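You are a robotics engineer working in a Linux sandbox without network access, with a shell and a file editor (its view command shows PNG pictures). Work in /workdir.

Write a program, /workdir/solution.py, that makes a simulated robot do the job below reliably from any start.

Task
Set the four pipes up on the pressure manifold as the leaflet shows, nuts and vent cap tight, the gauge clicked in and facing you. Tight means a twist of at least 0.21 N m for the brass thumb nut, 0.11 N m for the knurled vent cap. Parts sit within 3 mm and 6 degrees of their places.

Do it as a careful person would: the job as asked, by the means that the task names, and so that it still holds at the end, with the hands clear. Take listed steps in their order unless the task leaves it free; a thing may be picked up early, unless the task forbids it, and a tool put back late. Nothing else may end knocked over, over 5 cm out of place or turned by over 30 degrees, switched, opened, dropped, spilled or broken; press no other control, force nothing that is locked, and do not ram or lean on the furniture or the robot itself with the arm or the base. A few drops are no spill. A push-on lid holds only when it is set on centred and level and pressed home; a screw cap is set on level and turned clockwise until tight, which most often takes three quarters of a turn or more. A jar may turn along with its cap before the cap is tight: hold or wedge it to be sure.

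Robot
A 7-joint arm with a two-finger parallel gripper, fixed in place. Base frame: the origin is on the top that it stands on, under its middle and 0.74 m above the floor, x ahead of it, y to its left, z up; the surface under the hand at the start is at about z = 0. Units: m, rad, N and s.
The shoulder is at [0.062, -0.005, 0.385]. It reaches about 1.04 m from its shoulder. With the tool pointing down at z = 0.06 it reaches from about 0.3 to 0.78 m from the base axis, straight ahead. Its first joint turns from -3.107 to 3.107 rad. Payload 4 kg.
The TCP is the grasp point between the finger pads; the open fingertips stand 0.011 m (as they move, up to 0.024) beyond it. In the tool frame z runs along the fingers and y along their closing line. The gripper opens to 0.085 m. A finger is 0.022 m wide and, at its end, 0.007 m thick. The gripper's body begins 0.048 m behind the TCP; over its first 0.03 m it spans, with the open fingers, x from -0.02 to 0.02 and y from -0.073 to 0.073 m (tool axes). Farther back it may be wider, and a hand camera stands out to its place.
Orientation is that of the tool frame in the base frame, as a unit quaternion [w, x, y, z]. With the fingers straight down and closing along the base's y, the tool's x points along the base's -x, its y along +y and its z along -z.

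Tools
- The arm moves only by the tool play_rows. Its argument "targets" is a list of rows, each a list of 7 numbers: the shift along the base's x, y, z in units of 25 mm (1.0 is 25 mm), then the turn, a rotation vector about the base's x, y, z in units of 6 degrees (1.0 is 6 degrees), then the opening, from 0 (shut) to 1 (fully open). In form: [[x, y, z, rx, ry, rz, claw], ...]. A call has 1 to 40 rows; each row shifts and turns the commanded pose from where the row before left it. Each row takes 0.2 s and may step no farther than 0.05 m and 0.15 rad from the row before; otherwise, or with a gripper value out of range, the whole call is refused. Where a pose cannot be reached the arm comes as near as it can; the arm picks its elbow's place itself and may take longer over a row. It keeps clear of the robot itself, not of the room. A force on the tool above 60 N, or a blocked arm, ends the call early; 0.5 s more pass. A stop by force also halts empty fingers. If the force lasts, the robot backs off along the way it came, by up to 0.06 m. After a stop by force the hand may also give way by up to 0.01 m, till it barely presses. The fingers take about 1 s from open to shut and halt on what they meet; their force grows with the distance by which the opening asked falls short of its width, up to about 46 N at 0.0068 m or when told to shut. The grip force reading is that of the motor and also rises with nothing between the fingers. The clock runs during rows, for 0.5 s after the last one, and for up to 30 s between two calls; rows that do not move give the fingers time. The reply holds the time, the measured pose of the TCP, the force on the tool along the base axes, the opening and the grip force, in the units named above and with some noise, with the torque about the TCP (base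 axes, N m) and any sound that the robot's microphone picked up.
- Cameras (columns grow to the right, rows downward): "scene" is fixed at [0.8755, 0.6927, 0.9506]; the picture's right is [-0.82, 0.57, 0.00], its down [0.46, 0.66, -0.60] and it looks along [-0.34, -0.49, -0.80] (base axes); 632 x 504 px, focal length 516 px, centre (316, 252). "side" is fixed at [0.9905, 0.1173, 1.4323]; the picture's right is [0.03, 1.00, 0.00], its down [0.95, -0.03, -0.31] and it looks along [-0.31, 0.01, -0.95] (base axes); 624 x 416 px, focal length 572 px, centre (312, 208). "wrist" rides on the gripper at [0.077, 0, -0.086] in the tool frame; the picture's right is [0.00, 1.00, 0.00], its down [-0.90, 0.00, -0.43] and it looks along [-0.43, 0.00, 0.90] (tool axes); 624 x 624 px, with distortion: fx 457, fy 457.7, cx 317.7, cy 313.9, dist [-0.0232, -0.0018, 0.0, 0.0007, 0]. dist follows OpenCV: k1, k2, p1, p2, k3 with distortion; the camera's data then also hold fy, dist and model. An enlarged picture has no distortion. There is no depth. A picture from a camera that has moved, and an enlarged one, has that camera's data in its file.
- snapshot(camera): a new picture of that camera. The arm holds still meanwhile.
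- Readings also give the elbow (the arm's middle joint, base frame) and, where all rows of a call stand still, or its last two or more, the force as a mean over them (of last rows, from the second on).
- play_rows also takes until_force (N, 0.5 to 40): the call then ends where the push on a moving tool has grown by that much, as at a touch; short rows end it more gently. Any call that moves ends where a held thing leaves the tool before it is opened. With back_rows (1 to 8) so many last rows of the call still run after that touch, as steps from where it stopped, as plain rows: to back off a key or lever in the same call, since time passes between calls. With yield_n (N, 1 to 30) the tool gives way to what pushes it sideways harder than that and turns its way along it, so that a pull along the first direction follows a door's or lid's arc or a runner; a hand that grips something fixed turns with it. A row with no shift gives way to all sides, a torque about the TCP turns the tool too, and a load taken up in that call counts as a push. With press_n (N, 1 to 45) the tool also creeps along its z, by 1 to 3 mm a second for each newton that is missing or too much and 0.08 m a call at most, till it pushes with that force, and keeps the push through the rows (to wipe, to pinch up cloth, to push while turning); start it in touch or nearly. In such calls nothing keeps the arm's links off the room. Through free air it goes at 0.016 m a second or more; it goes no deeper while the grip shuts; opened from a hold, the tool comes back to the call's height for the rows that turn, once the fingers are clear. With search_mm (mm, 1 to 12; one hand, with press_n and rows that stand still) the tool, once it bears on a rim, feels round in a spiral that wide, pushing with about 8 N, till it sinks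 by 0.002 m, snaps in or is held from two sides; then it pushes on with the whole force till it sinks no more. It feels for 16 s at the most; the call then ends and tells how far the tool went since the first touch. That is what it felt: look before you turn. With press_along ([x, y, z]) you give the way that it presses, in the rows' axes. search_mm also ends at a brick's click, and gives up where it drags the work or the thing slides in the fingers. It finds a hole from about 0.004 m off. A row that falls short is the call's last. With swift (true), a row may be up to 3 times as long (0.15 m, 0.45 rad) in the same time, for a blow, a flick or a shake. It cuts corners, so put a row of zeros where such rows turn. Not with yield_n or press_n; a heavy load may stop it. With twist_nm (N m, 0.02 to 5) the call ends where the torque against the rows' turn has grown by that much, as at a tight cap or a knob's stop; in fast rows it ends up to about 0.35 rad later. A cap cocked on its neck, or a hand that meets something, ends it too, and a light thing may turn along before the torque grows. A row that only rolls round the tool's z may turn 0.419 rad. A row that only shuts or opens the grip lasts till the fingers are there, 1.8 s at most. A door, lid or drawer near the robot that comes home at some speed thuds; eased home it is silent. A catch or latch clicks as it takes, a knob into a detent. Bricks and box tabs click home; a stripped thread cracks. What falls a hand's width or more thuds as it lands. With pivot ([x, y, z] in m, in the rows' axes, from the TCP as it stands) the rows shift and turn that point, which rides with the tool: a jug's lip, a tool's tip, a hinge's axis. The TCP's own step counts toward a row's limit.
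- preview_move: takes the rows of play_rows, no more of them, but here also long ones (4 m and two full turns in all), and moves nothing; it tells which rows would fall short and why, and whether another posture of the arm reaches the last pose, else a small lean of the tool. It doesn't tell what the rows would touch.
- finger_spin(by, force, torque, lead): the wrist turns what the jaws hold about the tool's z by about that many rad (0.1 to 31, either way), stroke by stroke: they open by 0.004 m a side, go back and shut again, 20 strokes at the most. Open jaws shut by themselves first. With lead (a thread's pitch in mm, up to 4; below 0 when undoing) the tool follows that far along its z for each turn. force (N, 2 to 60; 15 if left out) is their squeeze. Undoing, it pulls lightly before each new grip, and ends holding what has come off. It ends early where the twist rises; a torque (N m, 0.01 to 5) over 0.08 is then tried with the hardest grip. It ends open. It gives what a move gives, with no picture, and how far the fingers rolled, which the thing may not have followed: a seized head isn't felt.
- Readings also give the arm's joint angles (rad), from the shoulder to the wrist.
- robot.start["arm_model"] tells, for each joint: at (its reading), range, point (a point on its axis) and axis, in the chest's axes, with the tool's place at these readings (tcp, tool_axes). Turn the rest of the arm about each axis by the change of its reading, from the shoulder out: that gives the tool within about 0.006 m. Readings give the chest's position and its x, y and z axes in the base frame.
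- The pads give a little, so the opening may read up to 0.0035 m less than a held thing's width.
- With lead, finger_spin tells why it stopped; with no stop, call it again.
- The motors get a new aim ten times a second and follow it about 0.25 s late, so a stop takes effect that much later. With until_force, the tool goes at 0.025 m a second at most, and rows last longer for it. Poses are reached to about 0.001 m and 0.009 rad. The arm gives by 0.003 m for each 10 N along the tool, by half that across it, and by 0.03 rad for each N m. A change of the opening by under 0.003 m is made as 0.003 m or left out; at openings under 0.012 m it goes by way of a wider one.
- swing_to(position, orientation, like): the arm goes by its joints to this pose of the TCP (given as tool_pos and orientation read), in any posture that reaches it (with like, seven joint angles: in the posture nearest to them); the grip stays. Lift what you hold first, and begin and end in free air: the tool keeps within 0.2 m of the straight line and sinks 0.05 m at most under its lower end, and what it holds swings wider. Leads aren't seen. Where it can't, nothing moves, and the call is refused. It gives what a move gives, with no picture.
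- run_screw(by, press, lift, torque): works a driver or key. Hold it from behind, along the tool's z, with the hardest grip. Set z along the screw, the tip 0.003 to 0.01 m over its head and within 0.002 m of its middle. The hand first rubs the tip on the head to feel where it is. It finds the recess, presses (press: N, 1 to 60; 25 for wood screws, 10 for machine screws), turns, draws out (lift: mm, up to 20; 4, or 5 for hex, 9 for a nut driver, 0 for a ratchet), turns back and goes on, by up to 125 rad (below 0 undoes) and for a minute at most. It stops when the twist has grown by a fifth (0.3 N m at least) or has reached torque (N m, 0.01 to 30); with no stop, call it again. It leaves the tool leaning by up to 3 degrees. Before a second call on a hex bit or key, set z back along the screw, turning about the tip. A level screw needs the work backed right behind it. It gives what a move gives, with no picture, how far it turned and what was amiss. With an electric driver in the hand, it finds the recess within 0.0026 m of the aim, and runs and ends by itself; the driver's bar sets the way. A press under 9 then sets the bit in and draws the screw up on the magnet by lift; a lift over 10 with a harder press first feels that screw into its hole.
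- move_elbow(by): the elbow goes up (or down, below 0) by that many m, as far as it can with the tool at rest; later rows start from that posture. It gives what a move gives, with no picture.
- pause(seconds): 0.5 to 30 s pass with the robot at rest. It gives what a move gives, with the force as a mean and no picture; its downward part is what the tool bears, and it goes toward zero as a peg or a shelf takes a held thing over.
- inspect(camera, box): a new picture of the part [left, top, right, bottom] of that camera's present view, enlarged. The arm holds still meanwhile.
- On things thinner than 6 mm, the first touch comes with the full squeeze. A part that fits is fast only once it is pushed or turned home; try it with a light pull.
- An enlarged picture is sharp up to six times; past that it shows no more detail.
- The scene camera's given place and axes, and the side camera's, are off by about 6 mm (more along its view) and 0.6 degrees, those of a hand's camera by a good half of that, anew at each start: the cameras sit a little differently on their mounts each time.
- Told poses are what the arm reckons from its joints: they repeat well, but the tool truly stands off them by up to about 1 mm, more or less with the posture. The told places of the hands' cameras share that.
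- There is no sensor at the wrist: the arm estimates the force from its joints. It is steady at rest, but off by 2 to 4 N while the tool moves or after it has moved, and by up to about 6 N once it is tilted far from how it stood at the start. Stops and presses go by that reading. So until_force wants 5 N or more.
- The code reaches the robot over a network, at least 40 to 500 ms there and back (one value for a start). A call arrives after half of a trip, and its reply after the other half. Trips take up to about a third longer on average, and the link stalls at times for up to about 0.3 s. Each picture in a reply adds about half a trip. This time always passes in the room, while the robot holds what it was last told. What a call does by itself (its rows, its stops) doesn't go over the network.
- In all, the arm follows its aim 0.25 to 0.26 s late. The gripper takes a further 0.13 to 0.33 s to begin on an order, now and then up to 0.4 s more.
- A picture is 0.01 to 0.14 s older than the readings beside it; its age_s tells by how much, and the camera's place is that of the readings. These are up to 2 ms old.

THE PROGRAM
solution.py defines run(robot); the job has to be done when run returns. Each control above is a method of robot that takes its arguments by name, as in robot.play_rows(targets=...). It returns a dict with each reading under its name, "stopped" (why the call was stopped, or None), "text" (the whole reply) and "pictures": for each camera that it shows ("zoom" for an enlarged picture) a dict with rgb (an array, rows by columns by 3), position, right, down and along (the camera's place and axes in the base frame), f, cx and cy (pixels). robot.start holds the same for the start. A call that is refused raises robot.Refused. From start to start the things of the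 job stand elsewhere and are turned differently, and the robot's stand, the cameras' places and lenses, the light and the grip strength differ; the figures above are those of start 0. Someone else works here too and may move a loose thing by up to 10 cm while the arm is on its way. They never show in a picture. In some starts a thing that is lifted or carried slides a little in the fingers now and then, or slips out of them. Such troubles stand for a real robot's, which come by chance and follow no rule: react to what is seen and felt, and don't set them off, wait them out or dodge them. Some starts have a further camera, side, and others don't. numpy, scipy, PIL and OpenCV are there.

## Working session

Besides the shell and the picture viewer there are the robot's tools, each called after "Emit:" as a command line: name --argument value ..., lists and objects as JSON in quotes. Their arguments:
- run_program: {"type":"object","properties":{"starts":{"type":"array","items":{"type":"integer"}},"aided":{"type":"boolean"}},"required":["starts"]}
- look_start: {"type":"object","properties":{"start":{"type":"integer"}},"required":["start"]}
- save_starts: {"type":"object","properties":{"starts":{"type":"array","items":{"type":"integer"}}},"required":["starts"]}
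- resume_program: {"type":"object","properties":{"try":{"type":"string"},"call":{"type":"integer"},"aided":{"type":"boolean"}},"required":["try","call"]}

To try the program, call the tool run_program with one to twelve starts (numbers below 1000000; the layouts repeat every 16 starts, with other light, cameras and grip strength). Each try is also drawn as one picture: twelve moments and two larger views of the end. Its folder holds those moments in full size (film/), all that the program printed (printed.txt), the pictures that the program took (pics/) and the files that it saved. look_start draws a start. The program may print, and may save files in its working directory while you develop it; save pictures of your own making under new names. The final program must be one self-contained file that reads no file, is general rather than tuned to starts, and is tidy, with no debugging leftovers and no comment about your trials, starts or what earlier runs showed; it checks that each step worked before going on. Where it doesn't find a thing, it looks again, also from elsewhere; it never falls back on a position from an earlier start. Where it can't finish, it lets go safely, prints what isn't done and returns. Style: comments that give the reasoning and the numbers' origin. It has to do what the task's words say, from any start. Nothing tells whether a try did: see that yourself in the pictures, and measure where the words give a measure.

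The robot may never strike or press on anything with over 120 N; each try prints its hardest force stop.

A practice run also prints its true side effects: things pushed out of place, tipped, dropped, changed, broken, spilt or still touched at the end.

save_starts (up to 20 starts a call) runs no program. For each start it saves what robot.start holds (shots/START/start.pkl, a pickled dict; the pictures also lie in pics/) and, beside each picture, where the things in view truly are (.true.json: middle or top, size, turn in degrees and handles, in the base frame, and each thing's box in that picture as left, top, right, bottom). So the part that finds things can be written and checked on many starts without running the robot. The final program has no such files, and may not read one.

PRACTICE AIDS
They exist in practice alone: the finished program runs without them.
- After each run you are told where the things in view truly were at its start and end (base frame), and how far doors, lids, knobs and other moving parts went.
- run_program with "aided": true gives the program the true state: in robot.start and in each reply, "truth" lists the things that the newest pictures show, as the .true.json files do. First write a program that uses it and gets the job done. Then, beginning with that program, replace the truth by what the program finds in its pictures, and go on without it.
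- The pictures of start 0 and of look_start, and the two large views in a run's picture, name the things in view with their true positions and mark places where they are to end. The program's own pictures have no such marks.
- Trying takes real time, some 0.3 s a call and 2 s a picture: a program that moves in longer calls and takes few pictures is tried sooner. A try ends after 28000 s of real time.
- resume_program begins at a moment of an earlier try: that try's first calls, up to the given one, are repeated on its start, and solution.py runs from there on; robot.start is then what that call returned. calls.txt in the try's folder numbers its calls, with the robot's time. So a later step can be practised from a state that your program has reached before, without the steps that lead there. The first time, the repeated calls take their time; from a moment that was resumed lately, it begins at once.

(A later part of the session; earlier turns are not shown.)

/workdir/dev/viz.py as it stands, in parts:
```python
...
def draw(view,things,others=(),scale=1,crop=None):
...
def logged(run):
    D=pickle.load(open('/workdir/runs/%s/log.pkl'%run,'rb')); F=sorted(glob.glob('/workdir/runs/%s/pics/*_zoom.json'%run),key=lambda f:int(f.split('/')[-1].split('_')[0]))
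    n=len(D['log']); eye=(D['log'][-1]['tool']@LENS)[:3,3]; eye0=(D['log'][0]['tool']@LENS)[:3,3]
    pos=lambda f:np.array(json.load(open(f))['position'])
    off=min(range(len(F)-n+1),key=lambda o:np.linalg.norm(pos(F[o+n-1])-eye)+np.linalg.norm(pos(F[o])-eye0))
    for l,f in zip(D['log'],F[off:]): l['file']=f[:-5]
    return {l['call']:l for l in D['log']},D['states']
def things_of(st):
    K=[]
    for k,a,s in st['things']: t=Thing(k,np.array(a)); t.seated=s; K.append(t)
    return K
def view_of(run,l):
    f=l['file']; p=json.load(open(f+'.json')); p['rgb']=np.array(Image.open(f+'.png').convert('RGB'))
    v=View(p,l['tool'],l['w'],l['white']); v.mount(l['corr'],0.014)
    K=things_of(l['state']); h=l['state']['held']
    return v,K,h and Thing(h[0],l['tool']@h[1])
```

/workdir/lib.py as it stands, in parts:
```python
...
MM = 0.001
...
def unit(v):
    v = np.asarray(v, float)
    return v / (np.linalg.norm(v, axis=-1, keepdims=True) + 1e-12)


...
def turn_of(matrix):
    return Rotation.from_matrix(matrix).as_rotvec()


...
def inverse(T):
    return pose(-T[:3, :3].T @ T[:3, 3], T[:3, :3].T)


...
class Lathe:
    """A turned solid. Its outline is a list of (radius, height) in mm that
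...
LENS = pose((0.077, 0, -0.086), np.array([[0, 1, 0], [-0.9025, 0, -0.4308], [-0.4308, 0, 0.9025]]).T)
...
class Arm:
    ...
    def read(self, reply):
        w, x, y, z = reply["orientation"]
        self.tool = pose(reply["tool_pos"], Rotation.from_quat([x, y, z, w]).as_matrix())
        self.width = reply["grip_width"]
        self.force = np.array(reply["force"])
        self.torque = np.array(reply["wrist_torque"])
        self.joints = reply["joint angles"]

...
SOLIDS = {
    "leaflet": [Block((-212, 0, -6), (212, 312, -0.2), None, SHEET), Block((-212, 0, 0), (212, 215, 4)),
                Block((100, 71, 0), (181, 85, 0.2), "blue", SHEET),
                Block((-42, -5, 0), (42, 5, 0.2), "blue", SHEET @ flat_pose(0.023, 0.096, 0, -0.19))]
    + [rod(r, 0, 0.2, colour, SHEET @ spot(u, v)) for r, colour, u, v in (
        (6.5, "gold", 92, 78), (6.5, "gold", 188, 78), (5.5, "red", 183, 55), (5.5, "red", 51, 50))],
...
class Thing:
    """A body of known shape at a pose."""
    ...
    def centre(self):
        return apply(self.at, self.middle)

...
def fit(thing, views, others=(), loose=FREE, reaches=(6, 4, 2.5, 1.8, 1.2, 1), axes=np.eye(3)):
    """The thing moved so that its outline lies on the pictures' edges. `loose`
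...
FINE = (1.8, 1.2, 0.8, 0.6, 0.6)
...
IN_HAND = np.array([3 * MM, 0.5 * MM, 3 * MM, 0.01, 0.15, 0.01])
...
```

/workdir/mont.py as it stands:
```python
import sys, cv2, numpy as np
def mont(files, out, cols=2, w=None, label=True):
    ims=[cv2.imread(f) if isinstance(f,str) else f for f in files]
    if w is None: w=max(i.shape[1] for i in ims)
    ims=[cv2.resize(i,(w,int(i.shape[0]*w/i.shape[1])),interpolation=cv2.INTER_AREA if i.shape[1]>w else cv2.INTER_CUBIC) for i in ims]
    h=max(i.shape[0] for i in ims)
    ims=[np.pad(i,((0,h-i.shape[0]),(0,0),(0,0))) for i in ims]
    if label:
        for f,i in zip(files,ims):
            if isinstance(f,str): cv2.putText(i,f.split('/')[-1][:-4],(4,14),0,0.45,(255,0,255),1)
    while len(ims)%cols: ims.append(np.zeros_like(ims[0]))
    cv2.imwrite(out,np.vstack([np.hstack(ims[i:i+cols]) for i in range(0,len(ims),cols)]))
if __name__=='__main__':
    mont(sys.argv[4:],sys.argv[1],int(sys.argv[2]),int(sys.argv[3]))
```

View /workdir/dbg/a.png

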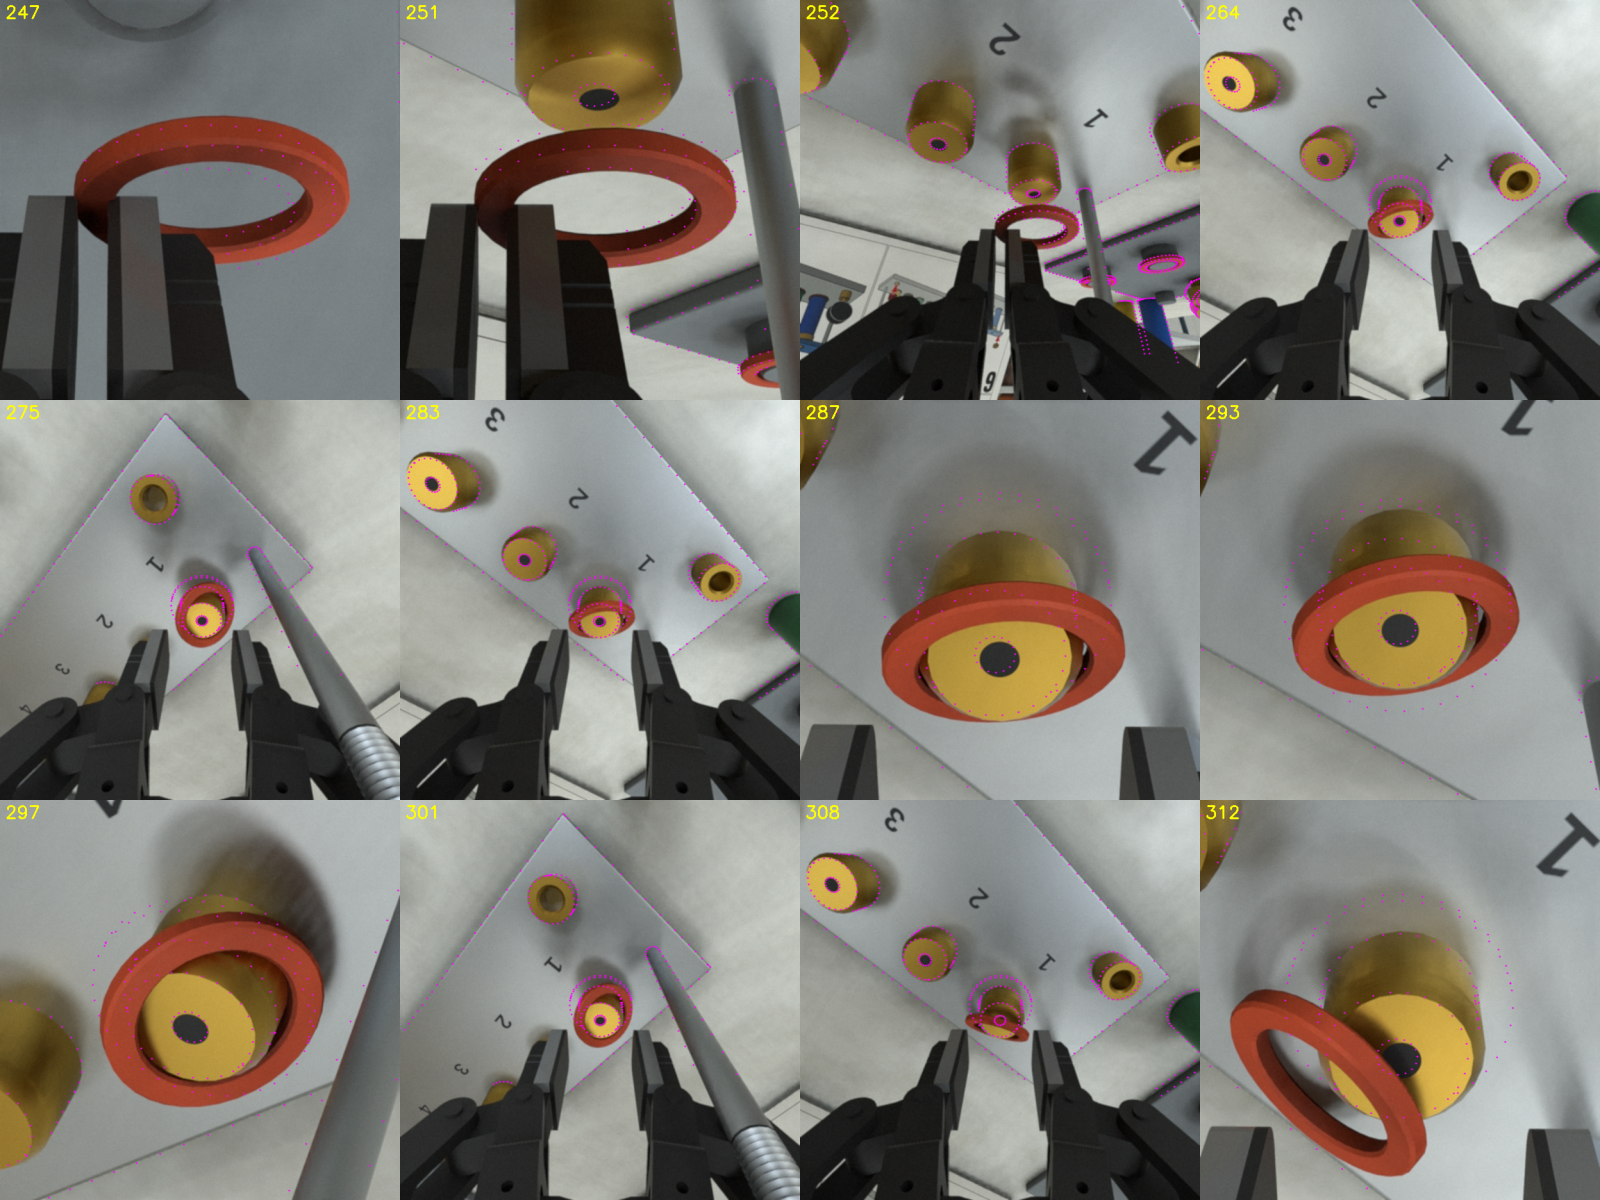

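```bash
cd /workdir; for r in 1 2 3 5 6 7 11 13 14; do echo "== $r"; grep -E "in hand gasket|confirm gasket|STOP|plan gasket|trying" runs/036_start$r/printed.txt | awk '/plan (blue|green)/{exit} {print}' | sed -n '1,/NEVER/p' | awk '/confirm gasket/{n++} n<5{print}' | grep -E "gasket|STOP" | head -32 | cut -c1-120 | sed 's/in hand gasket/ih/; s/confirm gasket/cf/; s/plan gasket/pl/' | awk '{ $1="";$2=""; printf "%s |", $0; if ($3=="cf") print "" }'; echo; done 2>&1 | cut -c1-420
```

```text
== 1
  pl lean 9 gap 7.0 > lean 30 goal |  ih w 4.8 moved [0.5, -0.0, -0.1] [0.0, 0.1, -0.0] sup 0.77 |  ih w 4.8 moved [0.9, -0.2, -1.1] [-0.0, 0.3, 0.0] sup 0.84 |  cf aside 0.7 over 0.4 turned 0.3 sup 0.86 err [0.0, 0.7, -0.5] tilt 0 |
  pl lean 6 gap 7.0 > lean 30 goal |  ih w 5.5 moved [-1.3, -0.0, -1.2] [-0.0, -0.5, -0.0] sup 0.77 |  ih w 5.5 moved [0.3, 0.1, -1.5] [-0.0, 0.2, -0.0] sup 0.74 |  cf aside 0.6 over 0.9 turned 0.1 sup 0.90 err [-0.1, 1.1, -0.0] tilt 0 |
  pl lean 9 gap 7.0 > lean 30 goal |  ih w 4.8 moved [-1.9, 0.2, 0.2] [0.0, -0.4, 0.0] sup 0.84 |  ih w 4.8 moved [1.3, -0.2, -1.0] [0.0, 0.7, 0.0] sup 0.79 |  cf aside 0.7 over 0.4 turned 0.3 sup 0.86 err [-0.3, 0.7, -0.5] tilt 0 |
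  pl lean 8 gap 7.0 > lean 30 goal |  ih w 5.3 moved [-0.4, -0.1, 0.1] [-0.0, 0.2, -0.0] sup 0.82 |  ih w 4.8 moved [-1.6, -0.4, 2.6] [0.0, 0.7, 0.0] sup 0.80 |  cf aside 1.2 over -0.0 turned 0.5 sup 0.83 err [-0.0, 0.7, -0.9] tilt 0 |
  STOP row 12: force F [1.6, 0.3, 0.9] |  STOP row 12: force F [2.7, 1.0, 0.8] |  STOP row 12: force F [2.9, 0.3, 0.3] |  STOP row 10: force F [2.3, 1.4, -1.9] |  STOP row 7: force F [4.1, 1.5, -1.6] |  STOP row 3: it sank and bears again, or is held from two sides F [2.5, 0.5, 0.7] |  STOP row 8: force F [3.6, 1.0, -0.7] |  STOP row 10: force F [2.9, 0.9, -1.6] |  STOP row 8: force F [2.6, 6.8, -2.1] |  STOP row 8: 
== 2
  pl lean 14 gap 7.0 > lean 30 goal |  ih w 5.6 moved [1.1, 0.3, -1.5] [-0.0, 0.1, -0.0] sup 0.74 |  ih w 5.6 moved [0.5, 0.3, -2.0] [-0.0, 0.3, -0.0] sup 0.72 |  cf aside 0.3 over 0.3 turned 0.2 sup 0.91 err [1.2, 0.2, 0.2] tilt 0 |
  pl lean 7 gap 7.0 > lean 30 goal |  ih w 4.9 moved [-0.9, 0.2, 0.6] [0.0, -0.3, 0.0] sup 0.72 |  ih w 4.3 moved [-1.8, 0.6, 4.3] [-0.0, -0.6, -0.0] sup 0.75 |  cf aside 0.1 over 0.2 turned 0.1 sup 0.90 err [0.9, -0.0, 0.1] tilt 0 |
  pl lean 8 gap 7.0 > lean 30 goal |  ih w 5.6 moved [1.6, 0.2, -4.9] [-0.0, -2.1, 0.0] sup 0.55 |  ih w 5.6 moved [-0.1, -0.1, -0.1] [-0.1, -0.5, 0.0] sup 0.67 |  STOP row 7: force F [0.1, 0.4, 0.7] |  STOP row 10: force F [2.3, 1.5, 0.3] |  STOP row 8: force F [1.7, 1.6, 2.3] |  cf aside 0.2 over 0.5 turned 0.0 sup 0.16 err [1.4, 0.4, -12.5] tilt 19 |
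  port 3: the gasket doesn't seem to sit in its place; trying again. |  STOP row 9: force F [0.6, -0.5, -1.7] |  STOP row 12: force F [-0.3, -0.5, 0.0] |  cf aside 0.5 over 0.5 turned 0.1 sup 0.92 err [1.3, 0.8, 0.4] tilt 0 |
  pl lean 13 gap 7.0 > lean 30 goal |  ih w 5.9 moved [-1.3, 0.1, -0.3] [0.0, -0.8, 0.0] sup 0.74 |  ih w 5.6 moved [-0.7, 0.1, -0.5] [0.0, -0.0, 0.0] sup 0.70 |
== 3
  pl lean 12 gap 7.0 > lean 30 goal |  ih w 4.8 moved [-1.8, -0.2, 0.2] [0.0, -1.7, 0.0] sup 0.82 |  ih w 4.8 moved [-0.9, -0.2, 1.3] [0.0, -1.8, 0.0] sup 0.67 |  cf aside 0.3 over 0.2 turned 0.1 sup 0.91 err [-0.2, 0.7, -0.4] tilt 0 |
  pl lean 6 gap 7.0 > lean 30 goal |  ih w 5.3 moved [-0.3, -0.1, -1.1] [0.0, 0.6, 0.0] sup 0.77 |  ih w 5.3 moved [1.1, -0.3, -1.2] [0.0, 0.3, 0.0] sup 0.75 |  cf aside 0.9 over 0.7 turned 0.1 sup 0.95 err [-0.4, 0.9, 0.1] tilt 0 |
  pl lean 8 gap 7.0 > lean 30 goal |  ih w 4.8 moved [-0.1, -0.2, 1.5] [-0.0, -0.5, 0.0] sup 0.76 |  ih w 4.8 moved [0.2, -0.0, -0.7] [-0.0, 0.2, 0.0] sup 0.79 |  STOP row 8: force F [-0.3, -0.6, 2.2] |  cf aside 0.8 over 0.2 turned 0.1 sup 0.87 err [-1.1, 0.4, -0.4] tilt 0 |
  pl lean 9 gap 7.0 > lean 30 goal |  ih w 6.1 moved [0.1, -0.5, -3.5] [0.0, 0.1, 0.0] sup 0.67 |  ih w 5.7 moved [-0.6, -0.1, 0.2] [0.0, 1.0, 0.0] sup 0.72 |  STOP row 7: force F [-0.8, 0.1, 0.3] |  cf aside 0.4 over 0.4 turned 0.0 sup 0.90 err [-0.4, 0.4, -0.2] tilt 0 |
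  STOP row 12: force F [-2.1, 0.3, 0.7] |  STOP row 12: force F [-1.5, -0.3, 0.7] |  STOP row 10: force F [-1.0, -1.3, 0.9] |  STOP row 10: force F [-1.9, -2.5, 0.8] |  STOP row 8: force F [-1.3, -1.4, -1.4] |  STOP row 8: force F [-3.3, -1.4, -0.5] |  STOP row 14: twist F [-1.7, -0.8, 1.0] |  stroke 1.80 STOP T [0.08, -0.02, -0.07] F [-1.7, -0.8, 1.0] w 30.0 |  port 1: the gasket is nowhere to be seen; trying again.
== 5
  pl lean 15 gap 7.0 > lean 30 goal |  ih w 5.6 moved [-0.8, 0.0, -0.7] [-0.0, 0.5, -0.0] sup 0.73 |  ih w 5.6 moved [-0.1, 0.0, -0.5] [-0.0, 0.5, -0.0] sup 0.74 |  ih w 5.6 moved [-0.1, -0.1, 0.6] [-0.0, 0.3, -0.0] sup 0.76 |  cf aside 0.6 over 0.1 turned 0.2 sup 0.88 err [-0.4, -0.3, -0.4] tilt 0 |
  pl lean 7 gap 7.0 > lean 30 goal |  ih w 4.8 moved [-1.2, 0.1, -0.1] [0.0, 0.3, 0.0] sup 0.86 |  ih w 4.8 moved [-0.0, 0.1, 0.6] [0.0, -0.2, 0.0] sup 0.79 |  cf aside 0.3 over 0.1 turned 0.0 sup 0.90 err [-0.2, 0.7, -0.4] tilt 0 |
  pl lean 6 gap 7.0 > lean 30 goal |  ih w 4.8 moved [-1.2, 0.1, -1.0] [0.0, 0.1, 0.0] sup 0.74 |  ih w 4.8 moved [-0.2, 0.2, 0.7] [0.0, 0.2, 0.0] sup 0.77 |  cf aside 0.6 over 0.2 turned 0.1 sup 0.89 err [-0.2, 0.4, -0.3] tilt 0 |
  pl lean 7 gap 7.0 > lean 30 goal |  ih w 5.6 moved [-1.0, -0.0, -0.6] [-0.0, -0.1, -0.0] sup 0.73 |  ih w 5.6 moved [0.3, 0.1, -1.1] [-0.0, 0.5, -0.0] sup 0.70 |  cf aside 0.2 over 0.1 turned 0.1 sup 0.87 err [-0.6, 0.3, -0.4] tilt 0 |
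  STOP row 12: force F [1.9, -0.5, 1.3] |  STOP row 12: force F [2.4, 0.9, 1.1] |  STOP row 10: force F [2.5, -1.1, -3.0] |  STOP row 7: force F [-0.1, 0.5, -1.2] |  STOP row 9: force F [-0.1, 0.0, -1.3] |  STOP row 10: force F [1.0, 0.9, 0.6] |  STOP row 23: twist F [-2.3, 1.1, 0.7] |  stroke 3.08 STOP T [-0.04, 0.11, -0.07] F [-2.3, 1.1, 0.7] w 29.6 |  STOP row 8: force F [0.9, 3.7, 2.2] |  STOP row 14: twist F [-0
== 6
  pl lean 8 gap 7.0 > lean 30 goal |  ih w 5.9 moved [-1.4, 0.0, -1.0] [0.0, -0.5, 0.0] sup 0.73 |  ih w 5.9 moved [-0.0, 0.1, 0.2] [0.0, -0.3, 0.0] sup 0.72 |  STOP row 7: force F [0.5, 1.2, 2.0] |  cf aside 0.9 over 0.0 turned 0.4 sup 0.84 err [-0.1, -0.6, -0.9] tilt 0 |
  pl lean 8 gap 7.0 > lean 30 goal |  ih w 4.7 moved [0.6, 0.2, -0.9] [0.0, 1.2, -0.0] sup 0.80 |  ih w 4.7 moved [-0.1, -0.0, 1.0] [0.1, 0.1, -0.0] sup 0.91 |  cf aside 0.3 over 0.9 turned 0.2 sup 0.90 err [-0.3, -1.0, -0.1] tilt 0 |
  pl lean 7 gap 7.0 > lean 30 goal |  ih w 4.7 moved [0.1, 0.1, -0.7] [-0.0, 0.8, -0.0] sup 0.70 |  ih w 4.7 moved [-2.2, -0.2, 0.6] [-0.0, -0.1, -0.0] sup 0.78 |  cf aside 0.3 over 0.6 turned 0.4 sup 0.88 err [-0.9, -1.1, -0.3] tilt 0 |
  pl lean 8 gap 7.0 > lean 30 goal |  ih w 4.7 moved [-0.1, -0.0, -0.6] [-0.0, -0.4, 0.0] sup 0.82 |  ih w 4.7 moved [1.3, 0.3, -1.5] [0.0, 0.1, -0.0] sup 0.87 |  STOP row 7: force F [1.7, 1.9, 2.0] |  cf aside 0.3 over 0.5 turned 0.3 sup 0.91 err [-0.9, -1.3, -0.4] tilt 0 |
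  STOP row 12: force F [-0.3, 0.6, 2.3] |  STOP row 12: force F [0.8, -0.4, 2.3] |  STOP row 12: force F [1.9, 0.6, 3.3] |  STOP row 12: force F [0.5, 1.5, 1.0] |  STOP row 7: force F [0.1, 1.4, -2.3] |  STOP row 3: it sank and bears again, or is held from two sides F [1.3, 0.4, -0.9] |  STOP row 10: force F [0.9, 0.0, 2.5] |  STOP row 10: force F [2.1, 2.1, 0.6] |  STOP row 10: force F [1.0, 0.4, 2.1] |  STOP row 17
== 7
  pl lean 11 gap 7.0 > lean 30 goal |  ih w 4.8 moved [-1.4, 0.3, 1.7] [0.0, 2.3, -0.0] sup 0.64 |  ih w 4.8 moved [0.7, 0.1, 0.0] [0.1, -0.2, -0.0] sup 0.81 |  STOP row 11: force F [2.0, -2.1, 1.0] |  STOP row 3: the held thing left the tool F [-1.0, 0.5, -1.8] |  STOP row 7: force F [0.6, 2.6, 0.6] |  cf aside 0.1 over 0.3 turned 0.2 sup 0.89 err [0.3, -0.8, -0.6] tilt 0 |
  pl lean 7 gap 7.0 > lean 30 goal |  ih w 5.2 moved [-0.1, 0.1, -0.7] [-0.0, 1.2, -0.0] sup 0.79 |  ih w 4.8 moved [-0.0, 0.1, -0.1] [-0.0, 1.4, -0.0] sup 0.77 |  cf aside 0.2 over 0.5 turned 0.0 sup 0.90 err [-0.4, -0.6, -0.3] tilt 0 |
  pl lean 5 gap 7.0 > lean 30 goal |  ih w 6.0 moved [-2.3, 0.3, 0.4] [-0.0, -1.2, -0.0] sup 0.73 |  ih w 6.0 moved [-0.8, 0.2, 0.4] [-0.0, -1.1, -0.0] sup 0.69 |  cf aside 0.5 over 0.1 turned 0.3 sup 0.88 err [0.5, -0.6, -0.7] tilt 0 |
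  pl lean 8 gap 7.0 > lean 30 goal |  port 4: the arm doesn't reach; trying again. |  port 4: the arm doesn't reach; trying again. |  pl lean 8 gap 7.0 > lean 30 goal |  port 4: the arm doesn't reach; trying again. |  pl lean 8 gap 7.0 > lean 30 goal |  ih w 4.8 moved [-1.3, 0.2, 0.6] [-0.0, -0.1, -0.0] sup 0.90 |  port 4: the arm doesn't reach; trying again. |  ih w 4.8 moved [-2.2, 0.4, 1.1] [-0.0, -1.2, -0.0] sup 

== 11
  pl lean 8 gap 7.0 > lean 30 goal |  ih w 5.2 moved [-0.3, 0.0, -0.9] [0.0, -0.3, 0.0] sup 0.78 |  ih w 5.2 moved [-0.6, 0.2, 0.6] [0.0, -0.0, 0.0] sup 0.71 |  cf aside 0.6 over 0.3 turned 0.3 sup 0.90 err [-0.4, 1.1, -0.3] tilt 0 |
  pl lean 7 gap 7.0 > lean 30 goal |  ih w 5.6 moved [-0.7, -0.1, -1.4] [0.0, -1.3, -0.0] sup 0.62 |  ih w 5.6 moved [0.2, -0.1, -0.8] [0.0, -1.3, -0.0] sup 0.60 |  cf aside 0.7 over 0.8 turned 0.1 sup 0.92 err [-0.0, 1.2, 0.2] tilt 0 |
  pl lean 7 gap 7.0 > lean 30 goal |  ih w 5.6 moved [-1.7, 0.1, -1.8] [-0.0, -0.2, -0.0] sup 0.75 |  ih w 5.6 moved [-0.1, -0.0, -0.0] [-0.0, -0.1, -0.0] sup 0.78 |  cf aside 0.3 over 0.3 turned 0.2 sup 0.88 err [0.1, 0.8, -0.3] tilt 0 |
  pl lean 7 gap 7.0 > lean 30 goal |  ih w 5.6 moved [-1.3, 0.1, -0.3] [0.0, -0.7, 0.0] sup 0.75 |  ih w 5.6 moved [1.1, -0.2, -1.5] [0.0, 0.6, 0.0] sup 0.75 |  cf aside 1.1 over -0.3 turned 0.5 sup 0.87 err [0.4, 0.7, -0.8] tilt 0 |
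  STOP row 12: force F [-0.6, 0.4, 2.5] |  STOP row 12: force F [-0.5, -0.8, 1.9] |  STOP row 12: force F [0.2, -0.4, 1.2] |  STOP row 12: force F [-2.8, -2.2, 0.9] |  STOP row 7: force F [-0.9, 0.7, -0.8] |  STOP row 3: it sank and bears again, or is held from two sides F [-2.0, 0.2, 1.0] |  STOP row 10: force F [0.5, -0.7, -1.3] |  STOP row 4: force F [-1.1, -0.2, 1.3] |  STOP row 3: force F [0.1, 0.2, 5.7] |  STOP
== 13
  pl lean 11 gap 7.0 > lean 30 goal |  ih w 5.5 moved [-0.6, -0.0, -1.1] [0.0, -0.1, 0.0] sup 0.74 |  ih w 5.3 moved [-1.1, 0.2, 0.8] [0.0, -1.4, 0.0] sup 0.72 |  STOP row 8: force F [-0.1, -0.1, 0.9] |  cf aside 0.1 over 0.2 turned 0.1 sup 0.91 err [-0.3, 0.8, -0.3] tilt 0 |
  pl lean 8 gap 7.0 > lean 30 goal |  ih w 5.5 moved [0.4, 0.4, -3.2] [-0.0, 0.4, -0.0] sup 0.72 |  ih w 5.5 moved [-1.9, -0.3, 1.1] [-0.0, -0.5, -0.0] sup 0.72 |  cf aside 0.2 over 0.3 turned 0.0 sup 0.91 err [-0.5, 0.1, -0.3] tilt 0 |
  pl lean 9 gap 7.0 > lean 30 goal |  ih w 4.8 moved [-3.2, 0.0, -2.2] [0.0, -0.1, 0.0] sup 0.79 |  ih w 4.8 moved [0.5, -0.1, -0.4] [0.0, 0.2, 0.0] sup 0.78 |  STOP row 8: force F [-0.4, -0.4, 1.8] |  cf aside 0.3 over 0.2 turned 0.2 sup 0.89 err [-0.5, 0.8, -0.3] tilt 0 |
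  pl lean 12 gap 7.0 > lean 30 goal |  ih w 4.8 moved [0.6, -0.1, -1.6] [0.1, 1.6, -0.0] sup 0.80 |  ih w 4.8 moved [-0.6, 0.2, 0.8] [0.1, 0.4, -0.0] sup 0.89 |  cf aside 0.3 over 0.4 turned 0.1 sup 0.87 err [-0.1, 0.3, -0.2] tilt 0 |
  STOP row 12: force F [-1.0, 0.0, 2.6] |  STOP row 12: force F [0.7, 0.1, 2.0] |  STOP row 12: force F [1.4, -0.3, 3.2] |  STOP row 9: force F [0.2, -0.2, -1.0] |  STOP row 10: force F [0.9, -0.6, -1.3] |  STOP row 10: force F [1.6, -0.5, -0.8] |  STOP row 10: force F [1.1, -0.6, -1.8] |  STOP row 8: force F [0.8, 0.0, 0.2] |  STOP row 37: force F [-0.5, -2.8, 1.4] |
== 14
  pl lean 6 gap 7.0 > lean 30 goal |  ih w 4.9 moved [-0.8, 0.1, -0.1] [0.0, -0.4, -0.0] sup 0.67 |  ih w 4.9 moved [1.4, -0.0, -0.4] [0.1, -0.3, -0.0] sup 0.78 |  cf aside 0.4 over 0.2 turned 0.2 sup 0.91 err [-0.6, -0.0, -0.7] tilt 0 |
  pl lean 7 gap 7.0 > lean 30 goal |  ih w 4.9 moved [-1.2, -0.0, -0.6] [-0.0, -1.1, 0.0] sup 0.64 |  ih w 4.9 moved [0.6, 0.1, -1.1] [-0.1, -0.7, 0.0] sup 0.66 |  STOP row 11: force F [1.2, -0.7, 0.6] |  cf aside 0.4 over 0.4 turned 0.3 sup 0.88 err [-0.2, -0.6, -0.5] tilt 0 |
  pl lean 7 gap 7.0 > lean 30 goal |  ih w 4.9 moved [-2.6, -0.1, -1.3] [-0.0, -1.4, -0.0] sup 0.73 |  ih w 4.9 moved [0.2, 0.0, -0.4] [-0.0, 0.0, -0.0] sup 0.75 |  cf aside 0.3 over 0.6 turned 0.1 sup 0.89 err [-0.2, -0.3, -0.2] tilt 0 |
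  pl lean 8 gap 7.0 > lean 30 goal |  ih w 5.2 moved [-0.6, 0.2, -2.0] [-0.0, 0.3, -0.0] sup 0.75 |  ih w 5.2 moved [-0.5, -0.1, 0.8] [-0.0, -0.0, -0.0] sup 0.74 |  cf aside 0.1 over 0.5 turned 0.2 sup 0.88 err [-0.2, -0.1, -0.4] tilt 0 |
  STOP row 12: force F [0.9, 1.4, 0.4] |  STOP row 12: force F [-0.2, 0.9, 0.1] |  STOP row 5: force F [1.1, -0.7, 0.4] |  STOP row 3: it sank and bears again, or is held from two sides F [0.6, 0.6, 1.9] |  port 4: the gasket is nowhere to be seen; trying again. |
```

```bash
cd /workdir; cat > dev/tmp.py <<'E'
import sys; sys.path[:0]=['/workdir','/workdir/dev']
from viz import *
run='036_start4'; L,S=logged(run)
ims=[]
v,K,h=view_of(run,L[247]); axes=v.tool[:3,:3]
f=fit(h,[v],(),IN_HAND,FINE,axes); print(f.support,(f.centre()-h.centre())@axes*1e3)
f2=fit(h,[v],(),IN_HAND,(4,2.5)+FINE,axes); print(f2.support,(f2.centre()-h.centre())@axes*1e3)
v2,K2,h2=view_of(run,L[251]); g=Thing('gasket',v.tool@inverse(v2.tool)@h2.at)
for t in (h,f,g):
    im=draw(v,[t],[],2)[250:900,150:1248]; ims.append(im)
mont(ims,'/workdir/dbg/a.png',2,900)
E
python dev/tmp.py
```

```text
0.45701063263427044 [ 1.90664505  0.32264849 -1.289962  ]
0.45771788044197814 [ 1.91067144  0.32355921 -1.29600668]
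```

View /workdir/dbg/a.png

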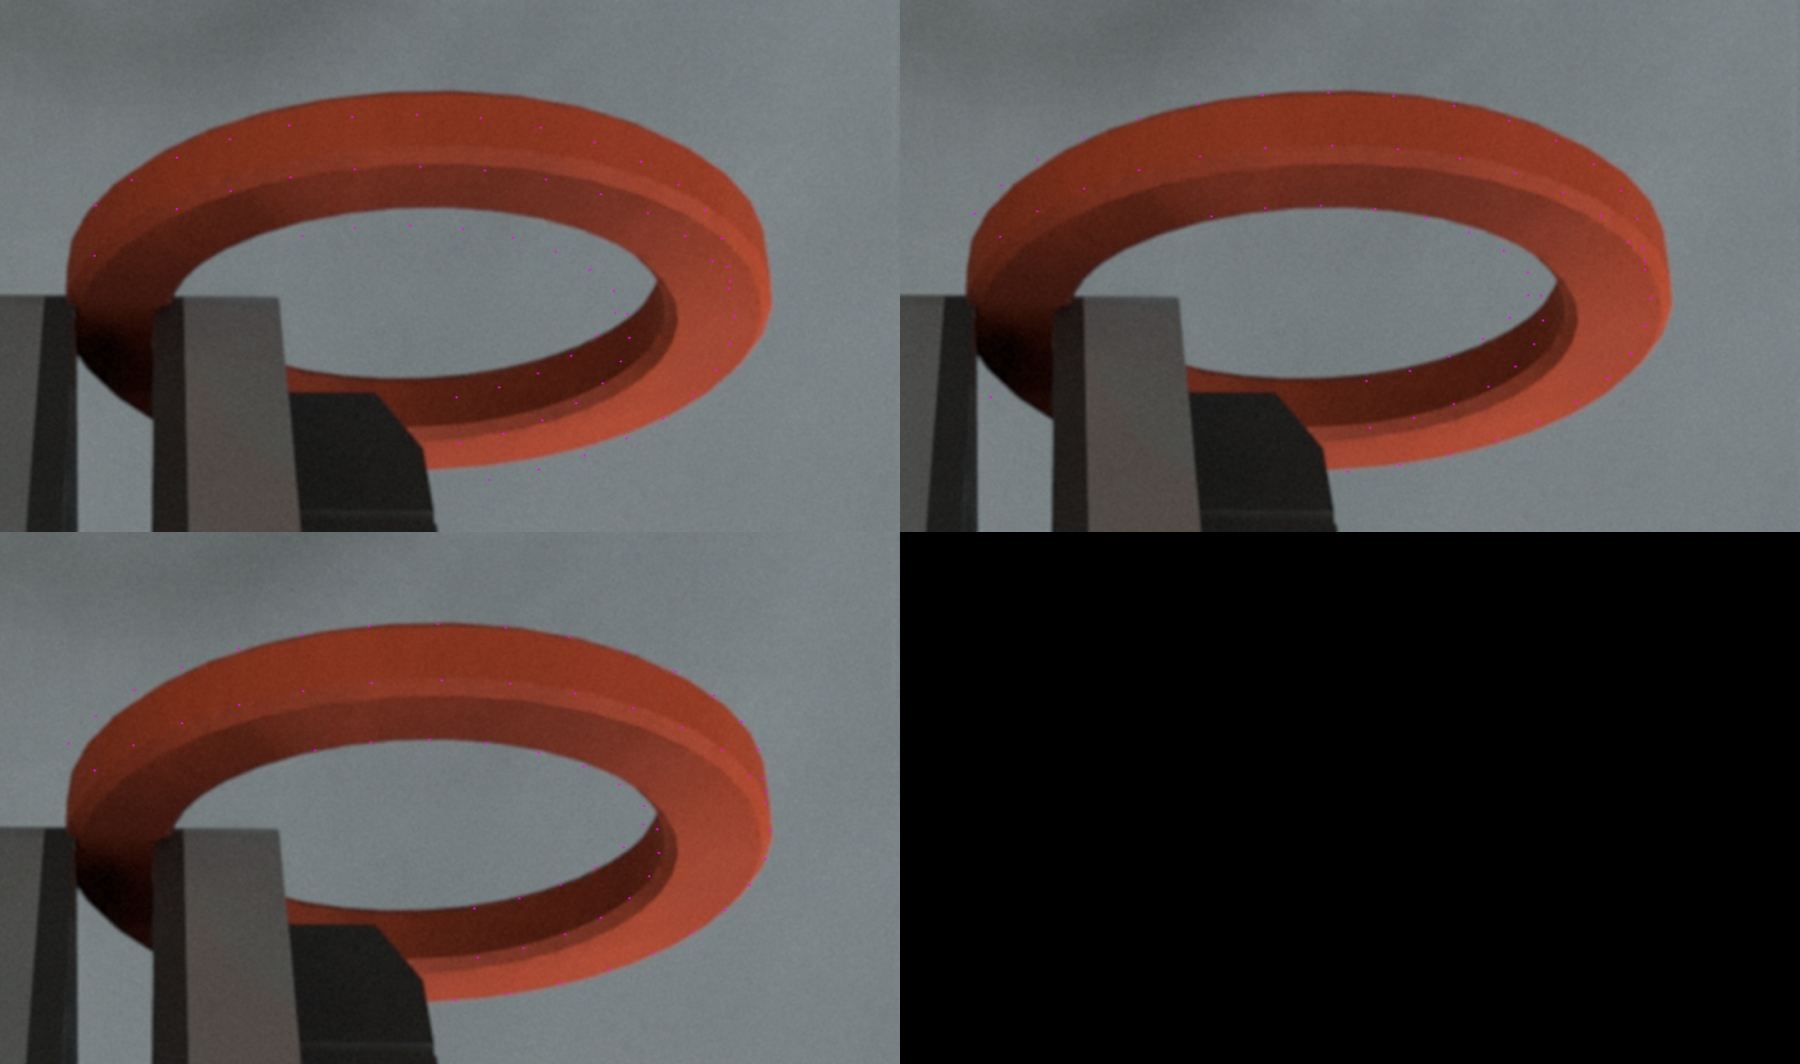

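```bash
cd /workdir; cat > dev/tmp.py <<'E'
import sys; sys.path[:0]=['/workdir','/workdir/dev']
from viz import *
import lib
# close pairs of gaskets (examine) 
pairs=[]
for r in (1,2,3,4,6,7,11,13,14):
    run='036_start%d'%r; L,S=logged(run); 
    for line in open('runs/%s/printed.txt'%run):
        if 'examined gasket' in line and len([p for p in pairs if p[0]==run])<4:
            c=int(line[1:].split()[0]); ks=[k for k in L if k<=c][-4:]
            if ks[-1]!=c: continue
            pos=np.array(eval(line.split('gasket')[1].split('tilt')[0]))/1e3
            nxt=L[[k for k in L if k>c][0]]['state']; K=things_of(nxt)
            g=min([t for t in K if t.kind=='gasket'],key=lambda t:np.linalg.norm(t.centre()-pos))
            if np.linalg.norm(g.centre()-pos)>0.001: continue
            pairs.append((run,[view_of(run,L[k])[0] for k in (ks[1],ks[3])],g,[t for t in K if t is not g and 'tray' in t.kind]))
print(len(pairs))
def model(ro,ri,t,c):
    if c==0: return [Lathe([(ri,1.5-t/2),(ro,1.5-t/2),(ro,1.5+t/2),(ri,1.5+t/2),(ri,1.5-t/2)],'red')]
    a,b=1.5-t/2,1.5+t/2
    return [Lathe([(ri+c,a),(ro-c,a),(ro,a+c),(ro,b-c),(ro-c,b),(ri+c,b),(ri,b-c),(ri,a+c),(ri+c,a)],'red')]
def score(p):
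    s=[]
    for run,V,g,O in pairs[::2]:
        f=fit(Thing('gasket',g.at,model(*p)),V,O,reaches=(1.2,0.8,0.5,0.35,0.3)); s.append(f.support)
    return np.mean(s)
for p in [(18.5,13,3,0),(18.5,13,4,0.5),(18.5,13,4,0.7),(18.5,13,4.5,0.6),(18.5,13,5,0.6),(18.25,13,4,0.6),(18.75,13,4,0.6),(18.5,12.75,4,0.6),(18.5,13.25,4,0.6),(19,13.25,4,0.6),(18.75,13.25,4,0.6)]:
    print(p,'%.3f'%score(p),flush=True)
E
time python dev/tmp.py
```

```text
36
(18.5, 13, 3, 0) 0.879
(18.5, 13, 4, 0.5) 0.726
(18.5, 13, 4, 0.7) 0.806
(18.5, 13, 4.5, 0.6) 0.786
(18.5, 13, 5, 0.6) 0.748
(18.25, 13, 4, 0.6) 0.596
(18.75, 13, 4, 0.6) 0.625
(18.5, 12.75, 4, 0.6) 0.633
(18.5, 13.25, 4, 0.6) 0.658
(19, 13.25, 4, 0.6) 0.531
(18.75, 13.25, 4, 0.6) 0.606
real	0m9.587s
user	0m9.266s
sys	0m0.247s
```

```bash
cd /workdir; cat >> dev/tmp.py <<'E'
print('silhouette only')
_o=lib.outline_in
def sil(v,t,o):
    r=_o(v,t,o); k=r[4]!=''
    return tuple(a[k] for a in r)
lib.outline_in=sil
for p in [(18.5,13,3,0),(18.5,13,3.3,0),(18.5,13,4,0.5),(18.5,13,4,0.7),(18.5,13,4,0.9),(18.5,13,3.5,0.5),(18.5,13,4.5,0.6),(18.5,13,4.5,0.9),(18.35,13,4,0.6),(18.65,13,4,0.6),(18.5,12.85,4,0.6),(18.5,13.15,4,0.6)]:
    print(p,'%.3f'%score(p),flush=True)
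E
sed -i 's/^for p in \[(18.5,13,3,0),(18.5,13,4,0.5),(18.5,13,4,0.7),(18.5,13,4.5,0.6).*$/for p in []:/' dev/tmp.py; time python dev/tmp.py
```

```text
36
silhouette only
(18.5, 13, 3, 0) 0.865
(18.5, 13, 3.3, 0) 0.808
(18.5, 13, 4, 0.5) 0.873
(18.5, 13, 4, 0.7) 0.872
(18.5, 13, 4, 0.9) 0.784
(18.5, 13, 3.5, 0.5) 0.851
(18.5, 13, 4.5, 0.6) 0.802
(18.5, 13, 4.5, 0.9) 0.874
(18.35, 13, 4, 0.6) 0.729
(18.65, 13, 4, 0.6) 0.741
(18.5, 12.85, 4, 0.6) 0.788
(18.5, 13.15, 4, 0.6) 0.818
real	0m8.427s
user	0m8.360s
sys	0m0.268s
```

```bash
cd /workdir; cat > dev/inhand.py <<'E'
# offline: in-hand fits of run 036.  inhand.py kind
import sys; sys.path[:0]=['/workdir','/workdir/dev']
from viz import *
import lib
def cases(kind,runs):
    out=[]
    for run in runs:
        try: L,S=logged(run)
        except Exception: continue
        lines=open('runs/%s/printed.txt'%run).read().split('\n'); first=None
        for line in lines:
            if 'examined' in line: first=None
            if 'in hand' in line and kind in line:
                c=int(line[1:].split()[0]); v,K,h=view_of(run,L[c])
                if np.abs(h.at[:3,:3].T@h.at[:3,:3]-np.eye(3)).max()>1e-3: break
                if first is None: first=inverse(v.tool)@h.at; out.append((run,first,[]))
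                out[-1][2].append((c,v))
    return out
if __name__=='__main__':
    kind=sys.argv[1]
    C=cases(kind,['036_start%d'%r for r in (1,2,3,4,6,7,11,13,14)])
    for run,at,vs in C:
        s='%s %d up %.2f'%(run[9:],vs[0][0],abs(unit(inverse(LENS)[:3,:3].T@[0,0,1])@at[:3,2]))
        for c,v in vs[:2]:
            h=Thing(kind if kind in SOLIDS else 'blue pipe',v.tool@at); axes=v.tool[:3,:3]
            for loose in (np.array([3*MM,2*MM,3*MM,0.03,0.15,0.03]),):
                f=fit(h,[v],(),loose,(2.5,)+FINE,axes)
                s+=' | %s %s %.2f'%(np.round((f.centre()-h.centre())@axes*1e3,1).tolist(),np.round(np.degrees(turn_of(f.at[:3,:3]@h.at[:3,:3].T)@axes),0).tolist(),f.support)
        print(s)
E
time python dev/inhand.py gasket
```

```text
1 249 up 0.56 | [0.5, -0.0, 0.0] [0.0, 0.0, -0.0] 0.77 | [0.8, -0.6, -0.0] [-0.0, 0.0, 0.0] 0.84
1 312 up 1.00 | [-1.3, -0.1, -1.2] [-0.0, -0.0, -0.0] 0.77 | [-1.5, 0.4, -1.9] [-0.0, -0.0, -0.0] 0.75
1 376 up 1.00 | [-1.3, 0.5, -0.7] [0.0, 0.0, 0.0] 0.88 | [-0.8, -0.2, -0.5] [0.0, 0.0, 0.0] 0.79
1 441 up 1.00 | [-0.2, -0.2, -0.2] [-0.0, 0.0, -0.0] 0.82 | [-0.6, -1.1, 0.6] [-0.0, 2.0, -0.0] 0.82
2 155 up 1.00 | [0.5, 0.5, -0.7] [-0.0, -0.0, -0.0] 0.76 | [0.1, 1.3, -1.3] [-0.0, -0.0, -0.0] 0.74
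2 221 up 1.00 | [-0.5, 0.4, -0.1] [0.0, 0.0, 0.0] 0.79 | [-0.5, 1.9, 1.5] [-0.0, 2.0, -0.0] 0.68
2 279 up 0.57 | [-0.5, 1.5, -1.6] [-0.0, -2.0, 0.0] 0.60 | [-0.4, 0.9, -1.4] [-1.0, -2.0, 0.0] 0.62
2 393 up 1.00 | [-0.7, 0.4, -1.2] [0.0, -0.0, 0.0] 0.76 | [-1.4, 0.5, -1.6] [0.0, 0.0, 0.0] 0.72
3 245 up 1.00 | [-1.1, -0.5, -0.8] [-0.0, -0.0, -0.0] 0.82 | [-1.2, -1.1, -0.5] [-0.0, -1.0, -0.0] 0.72
3 306 up 1.00 | [-0.6, -0.3, -0.6] [0.0, 0.0, 0.0] 0.76 | [-0.2, -0.9, -0.9] [0.0, -0.0, 0.0] 0.76
3 369 up 0.56 | [0.9, -0.8, -0.0] [-0.0, -0.0, 0.0] 0.85 | [0.8, -0.5, -0.2] [-0.0, 0.0, 0.0] 0.83
3 450 up 1.00 | [-0.8, -0.9, -2.2] [0.0, 0.0, 0.0] 0.70 | [-1.6, -1.0, -1.6] [0.0, 0.0, 0.0] 0.71
4 247 up 0.56 | [1.9, 1.4, -0.9] [-0.0, 1.0, 0.0] 0.72 | [1.5, 1.3, -1.0] [-0.0, 1.0, 0.0] 0.84
4 361 up 0.57 | [2.9, -0.6, 1.5] [-1.0, 1.0, 0.0] 0.63 | [2.9, 0.1, 2.1] [-1.0, 1.0, 1.0] 0.70
6 252 up 1.00 | [-1.3, 0.1, -1.2] [0.0, -0.0, 0.0] 0.73 | [-1.2, 0.2, -1.1] [0.0, -0.0, 0.0] 0.71
6 335 up 0.57 | [0.2, 0.4, -0.2] [0.0, 1.0, -0.0] 0.80 | [0.4, 0.2, 0.3] [0.0, 1.0, -0.0] 0.92
6 407 up 1.00 | [-0.2, 0.3, -0.2] [-0.0, 1.0, -0.0] 0.70 | [-1.8, -0.3, -0.7] [-0.0, 1.0, -0.0] 0.77
6 471 up 0.56 | [-0.1, 0.0, -0.5] [-0.0, -0.0, 0.0] 0.83 | [0.5, 0.7, -0.8] [-0.0, -0.0, 0.0] 0.90
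7 260 up 0.57 | [-0.0, 1.1, -0.5] [1.0, 2.0, -0.0] 0.77 | [0.5, 0.9, -0.2] [0.0, 2.0, -0.0] 0.86
7 338 up 1.00 | [-0.3, 0.2, -0.3] [-0.0, 1.0, -0.0] 0.79 | [-0.6, 0.4, -0.0] [-0.0, 2.0, -0.0] 0.78
7 409 up 1.00 | [-1.2, 0.8, -1.1] [0.0, 0.0, 0.0] 0.78 | [-1.7, 1.1, -1.2] [0.0, 0.0, 0.0] 0.71
7 552 up 1.00 | [-0.7, 0.5, -0.3] [0.0, 1.0, 0.0] 0.87 | [-1.9, 1.3, -0.7] [0.0, 1.0, 0.0] 0.73
11 259 up 1.00 | [-0.2, 0.1, -1.0] [0.0, -0.0, 0.0] 0.77 | [-0.5, 0.4, -0.8] [0.0, -0.0, 0.0] 0.74
11 326 up 0.57 | [-0.7, -0.2, -0.9] [0.0, -1.0, -0.0] 0.63 | [-0.8, -0.5, -1.2] [0.0, -1.0, -0.0] 0.62
11 384 up 1.00 | [-1.9, 0.2, -1.5] [-0.0, -0.0, -0.0] 0.75 | [-1.9, 0.1, -1.5] [-0.0, -0.0, -0.0] 0.75
11 444 up 1.00 | [-0.9, 0.3, -0.8] [0.0, 0.0, 0.0] 0.73 | [-0.7, -0.4, -1.0] [0.0, 0.0, 0.0] 0.77
13 254 up 1.00 | [-0.6, -0.0, -1.0] [0.0, -0.0, 0.0] 0.75 | [-1.0, 0.6, -1.0] [0.0, -0.0, 0.0] 0.76
13 337 up 1.00 | [-0.7, 1.0, -1.5] [-0.0, -0.0, -0.0] 0.72 | [-1.6, 0.1, -1.9] [-0.0, -1.0, -0.0] 0.75
13 412 up 1.00 | [-3.1, 0.1, -2.3] [0.0, 0.0, 0.0] 0.80 | [-2.9, -0.1, -2.2] [0.0, 0.0, 0.0] 0.78
13 488 up 0.57 | [0.3, -0.4, -0.9] [0.0, 2.0, -0.0] 0.81 | [-0.0, 0.2, -0.6] [0.0, 2.0, -0.0] 0.89
14 249 up 0.57 | [-0.5, 0.3, -0.5] [0.0, -1.0, -0.0] 0.67 | [0.6, -0.0, -0.4] [0.0, -0.0, -0.0] 0.81
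14 319 up 0.57 | [-1.0, -0.2, -0.9] [-0.0, -1.0, 0.0] 0.65 | [-0.7, 0.2, -1.3] [-1.0, -1.0, 0.0] 0.69
14 418 up 1.00 | [-2.3, -0.3, -1.8] [-0.0, -1.0, -0.0] 0.78 | [-2.3, -0.2, -1.8] [-0.0, -0.0, -0.0] 0.75
14 484 up 1.00 | [-1.1, 0.4, -1.2] [-0.0, -0.0, -0.0] 0.73 | [-1.2, 0.0, -1.0] [-0.0, 0.0, -0.0] 0.74
real	0m3.371s
user	0m3.135s
sys	0m0.225s
```

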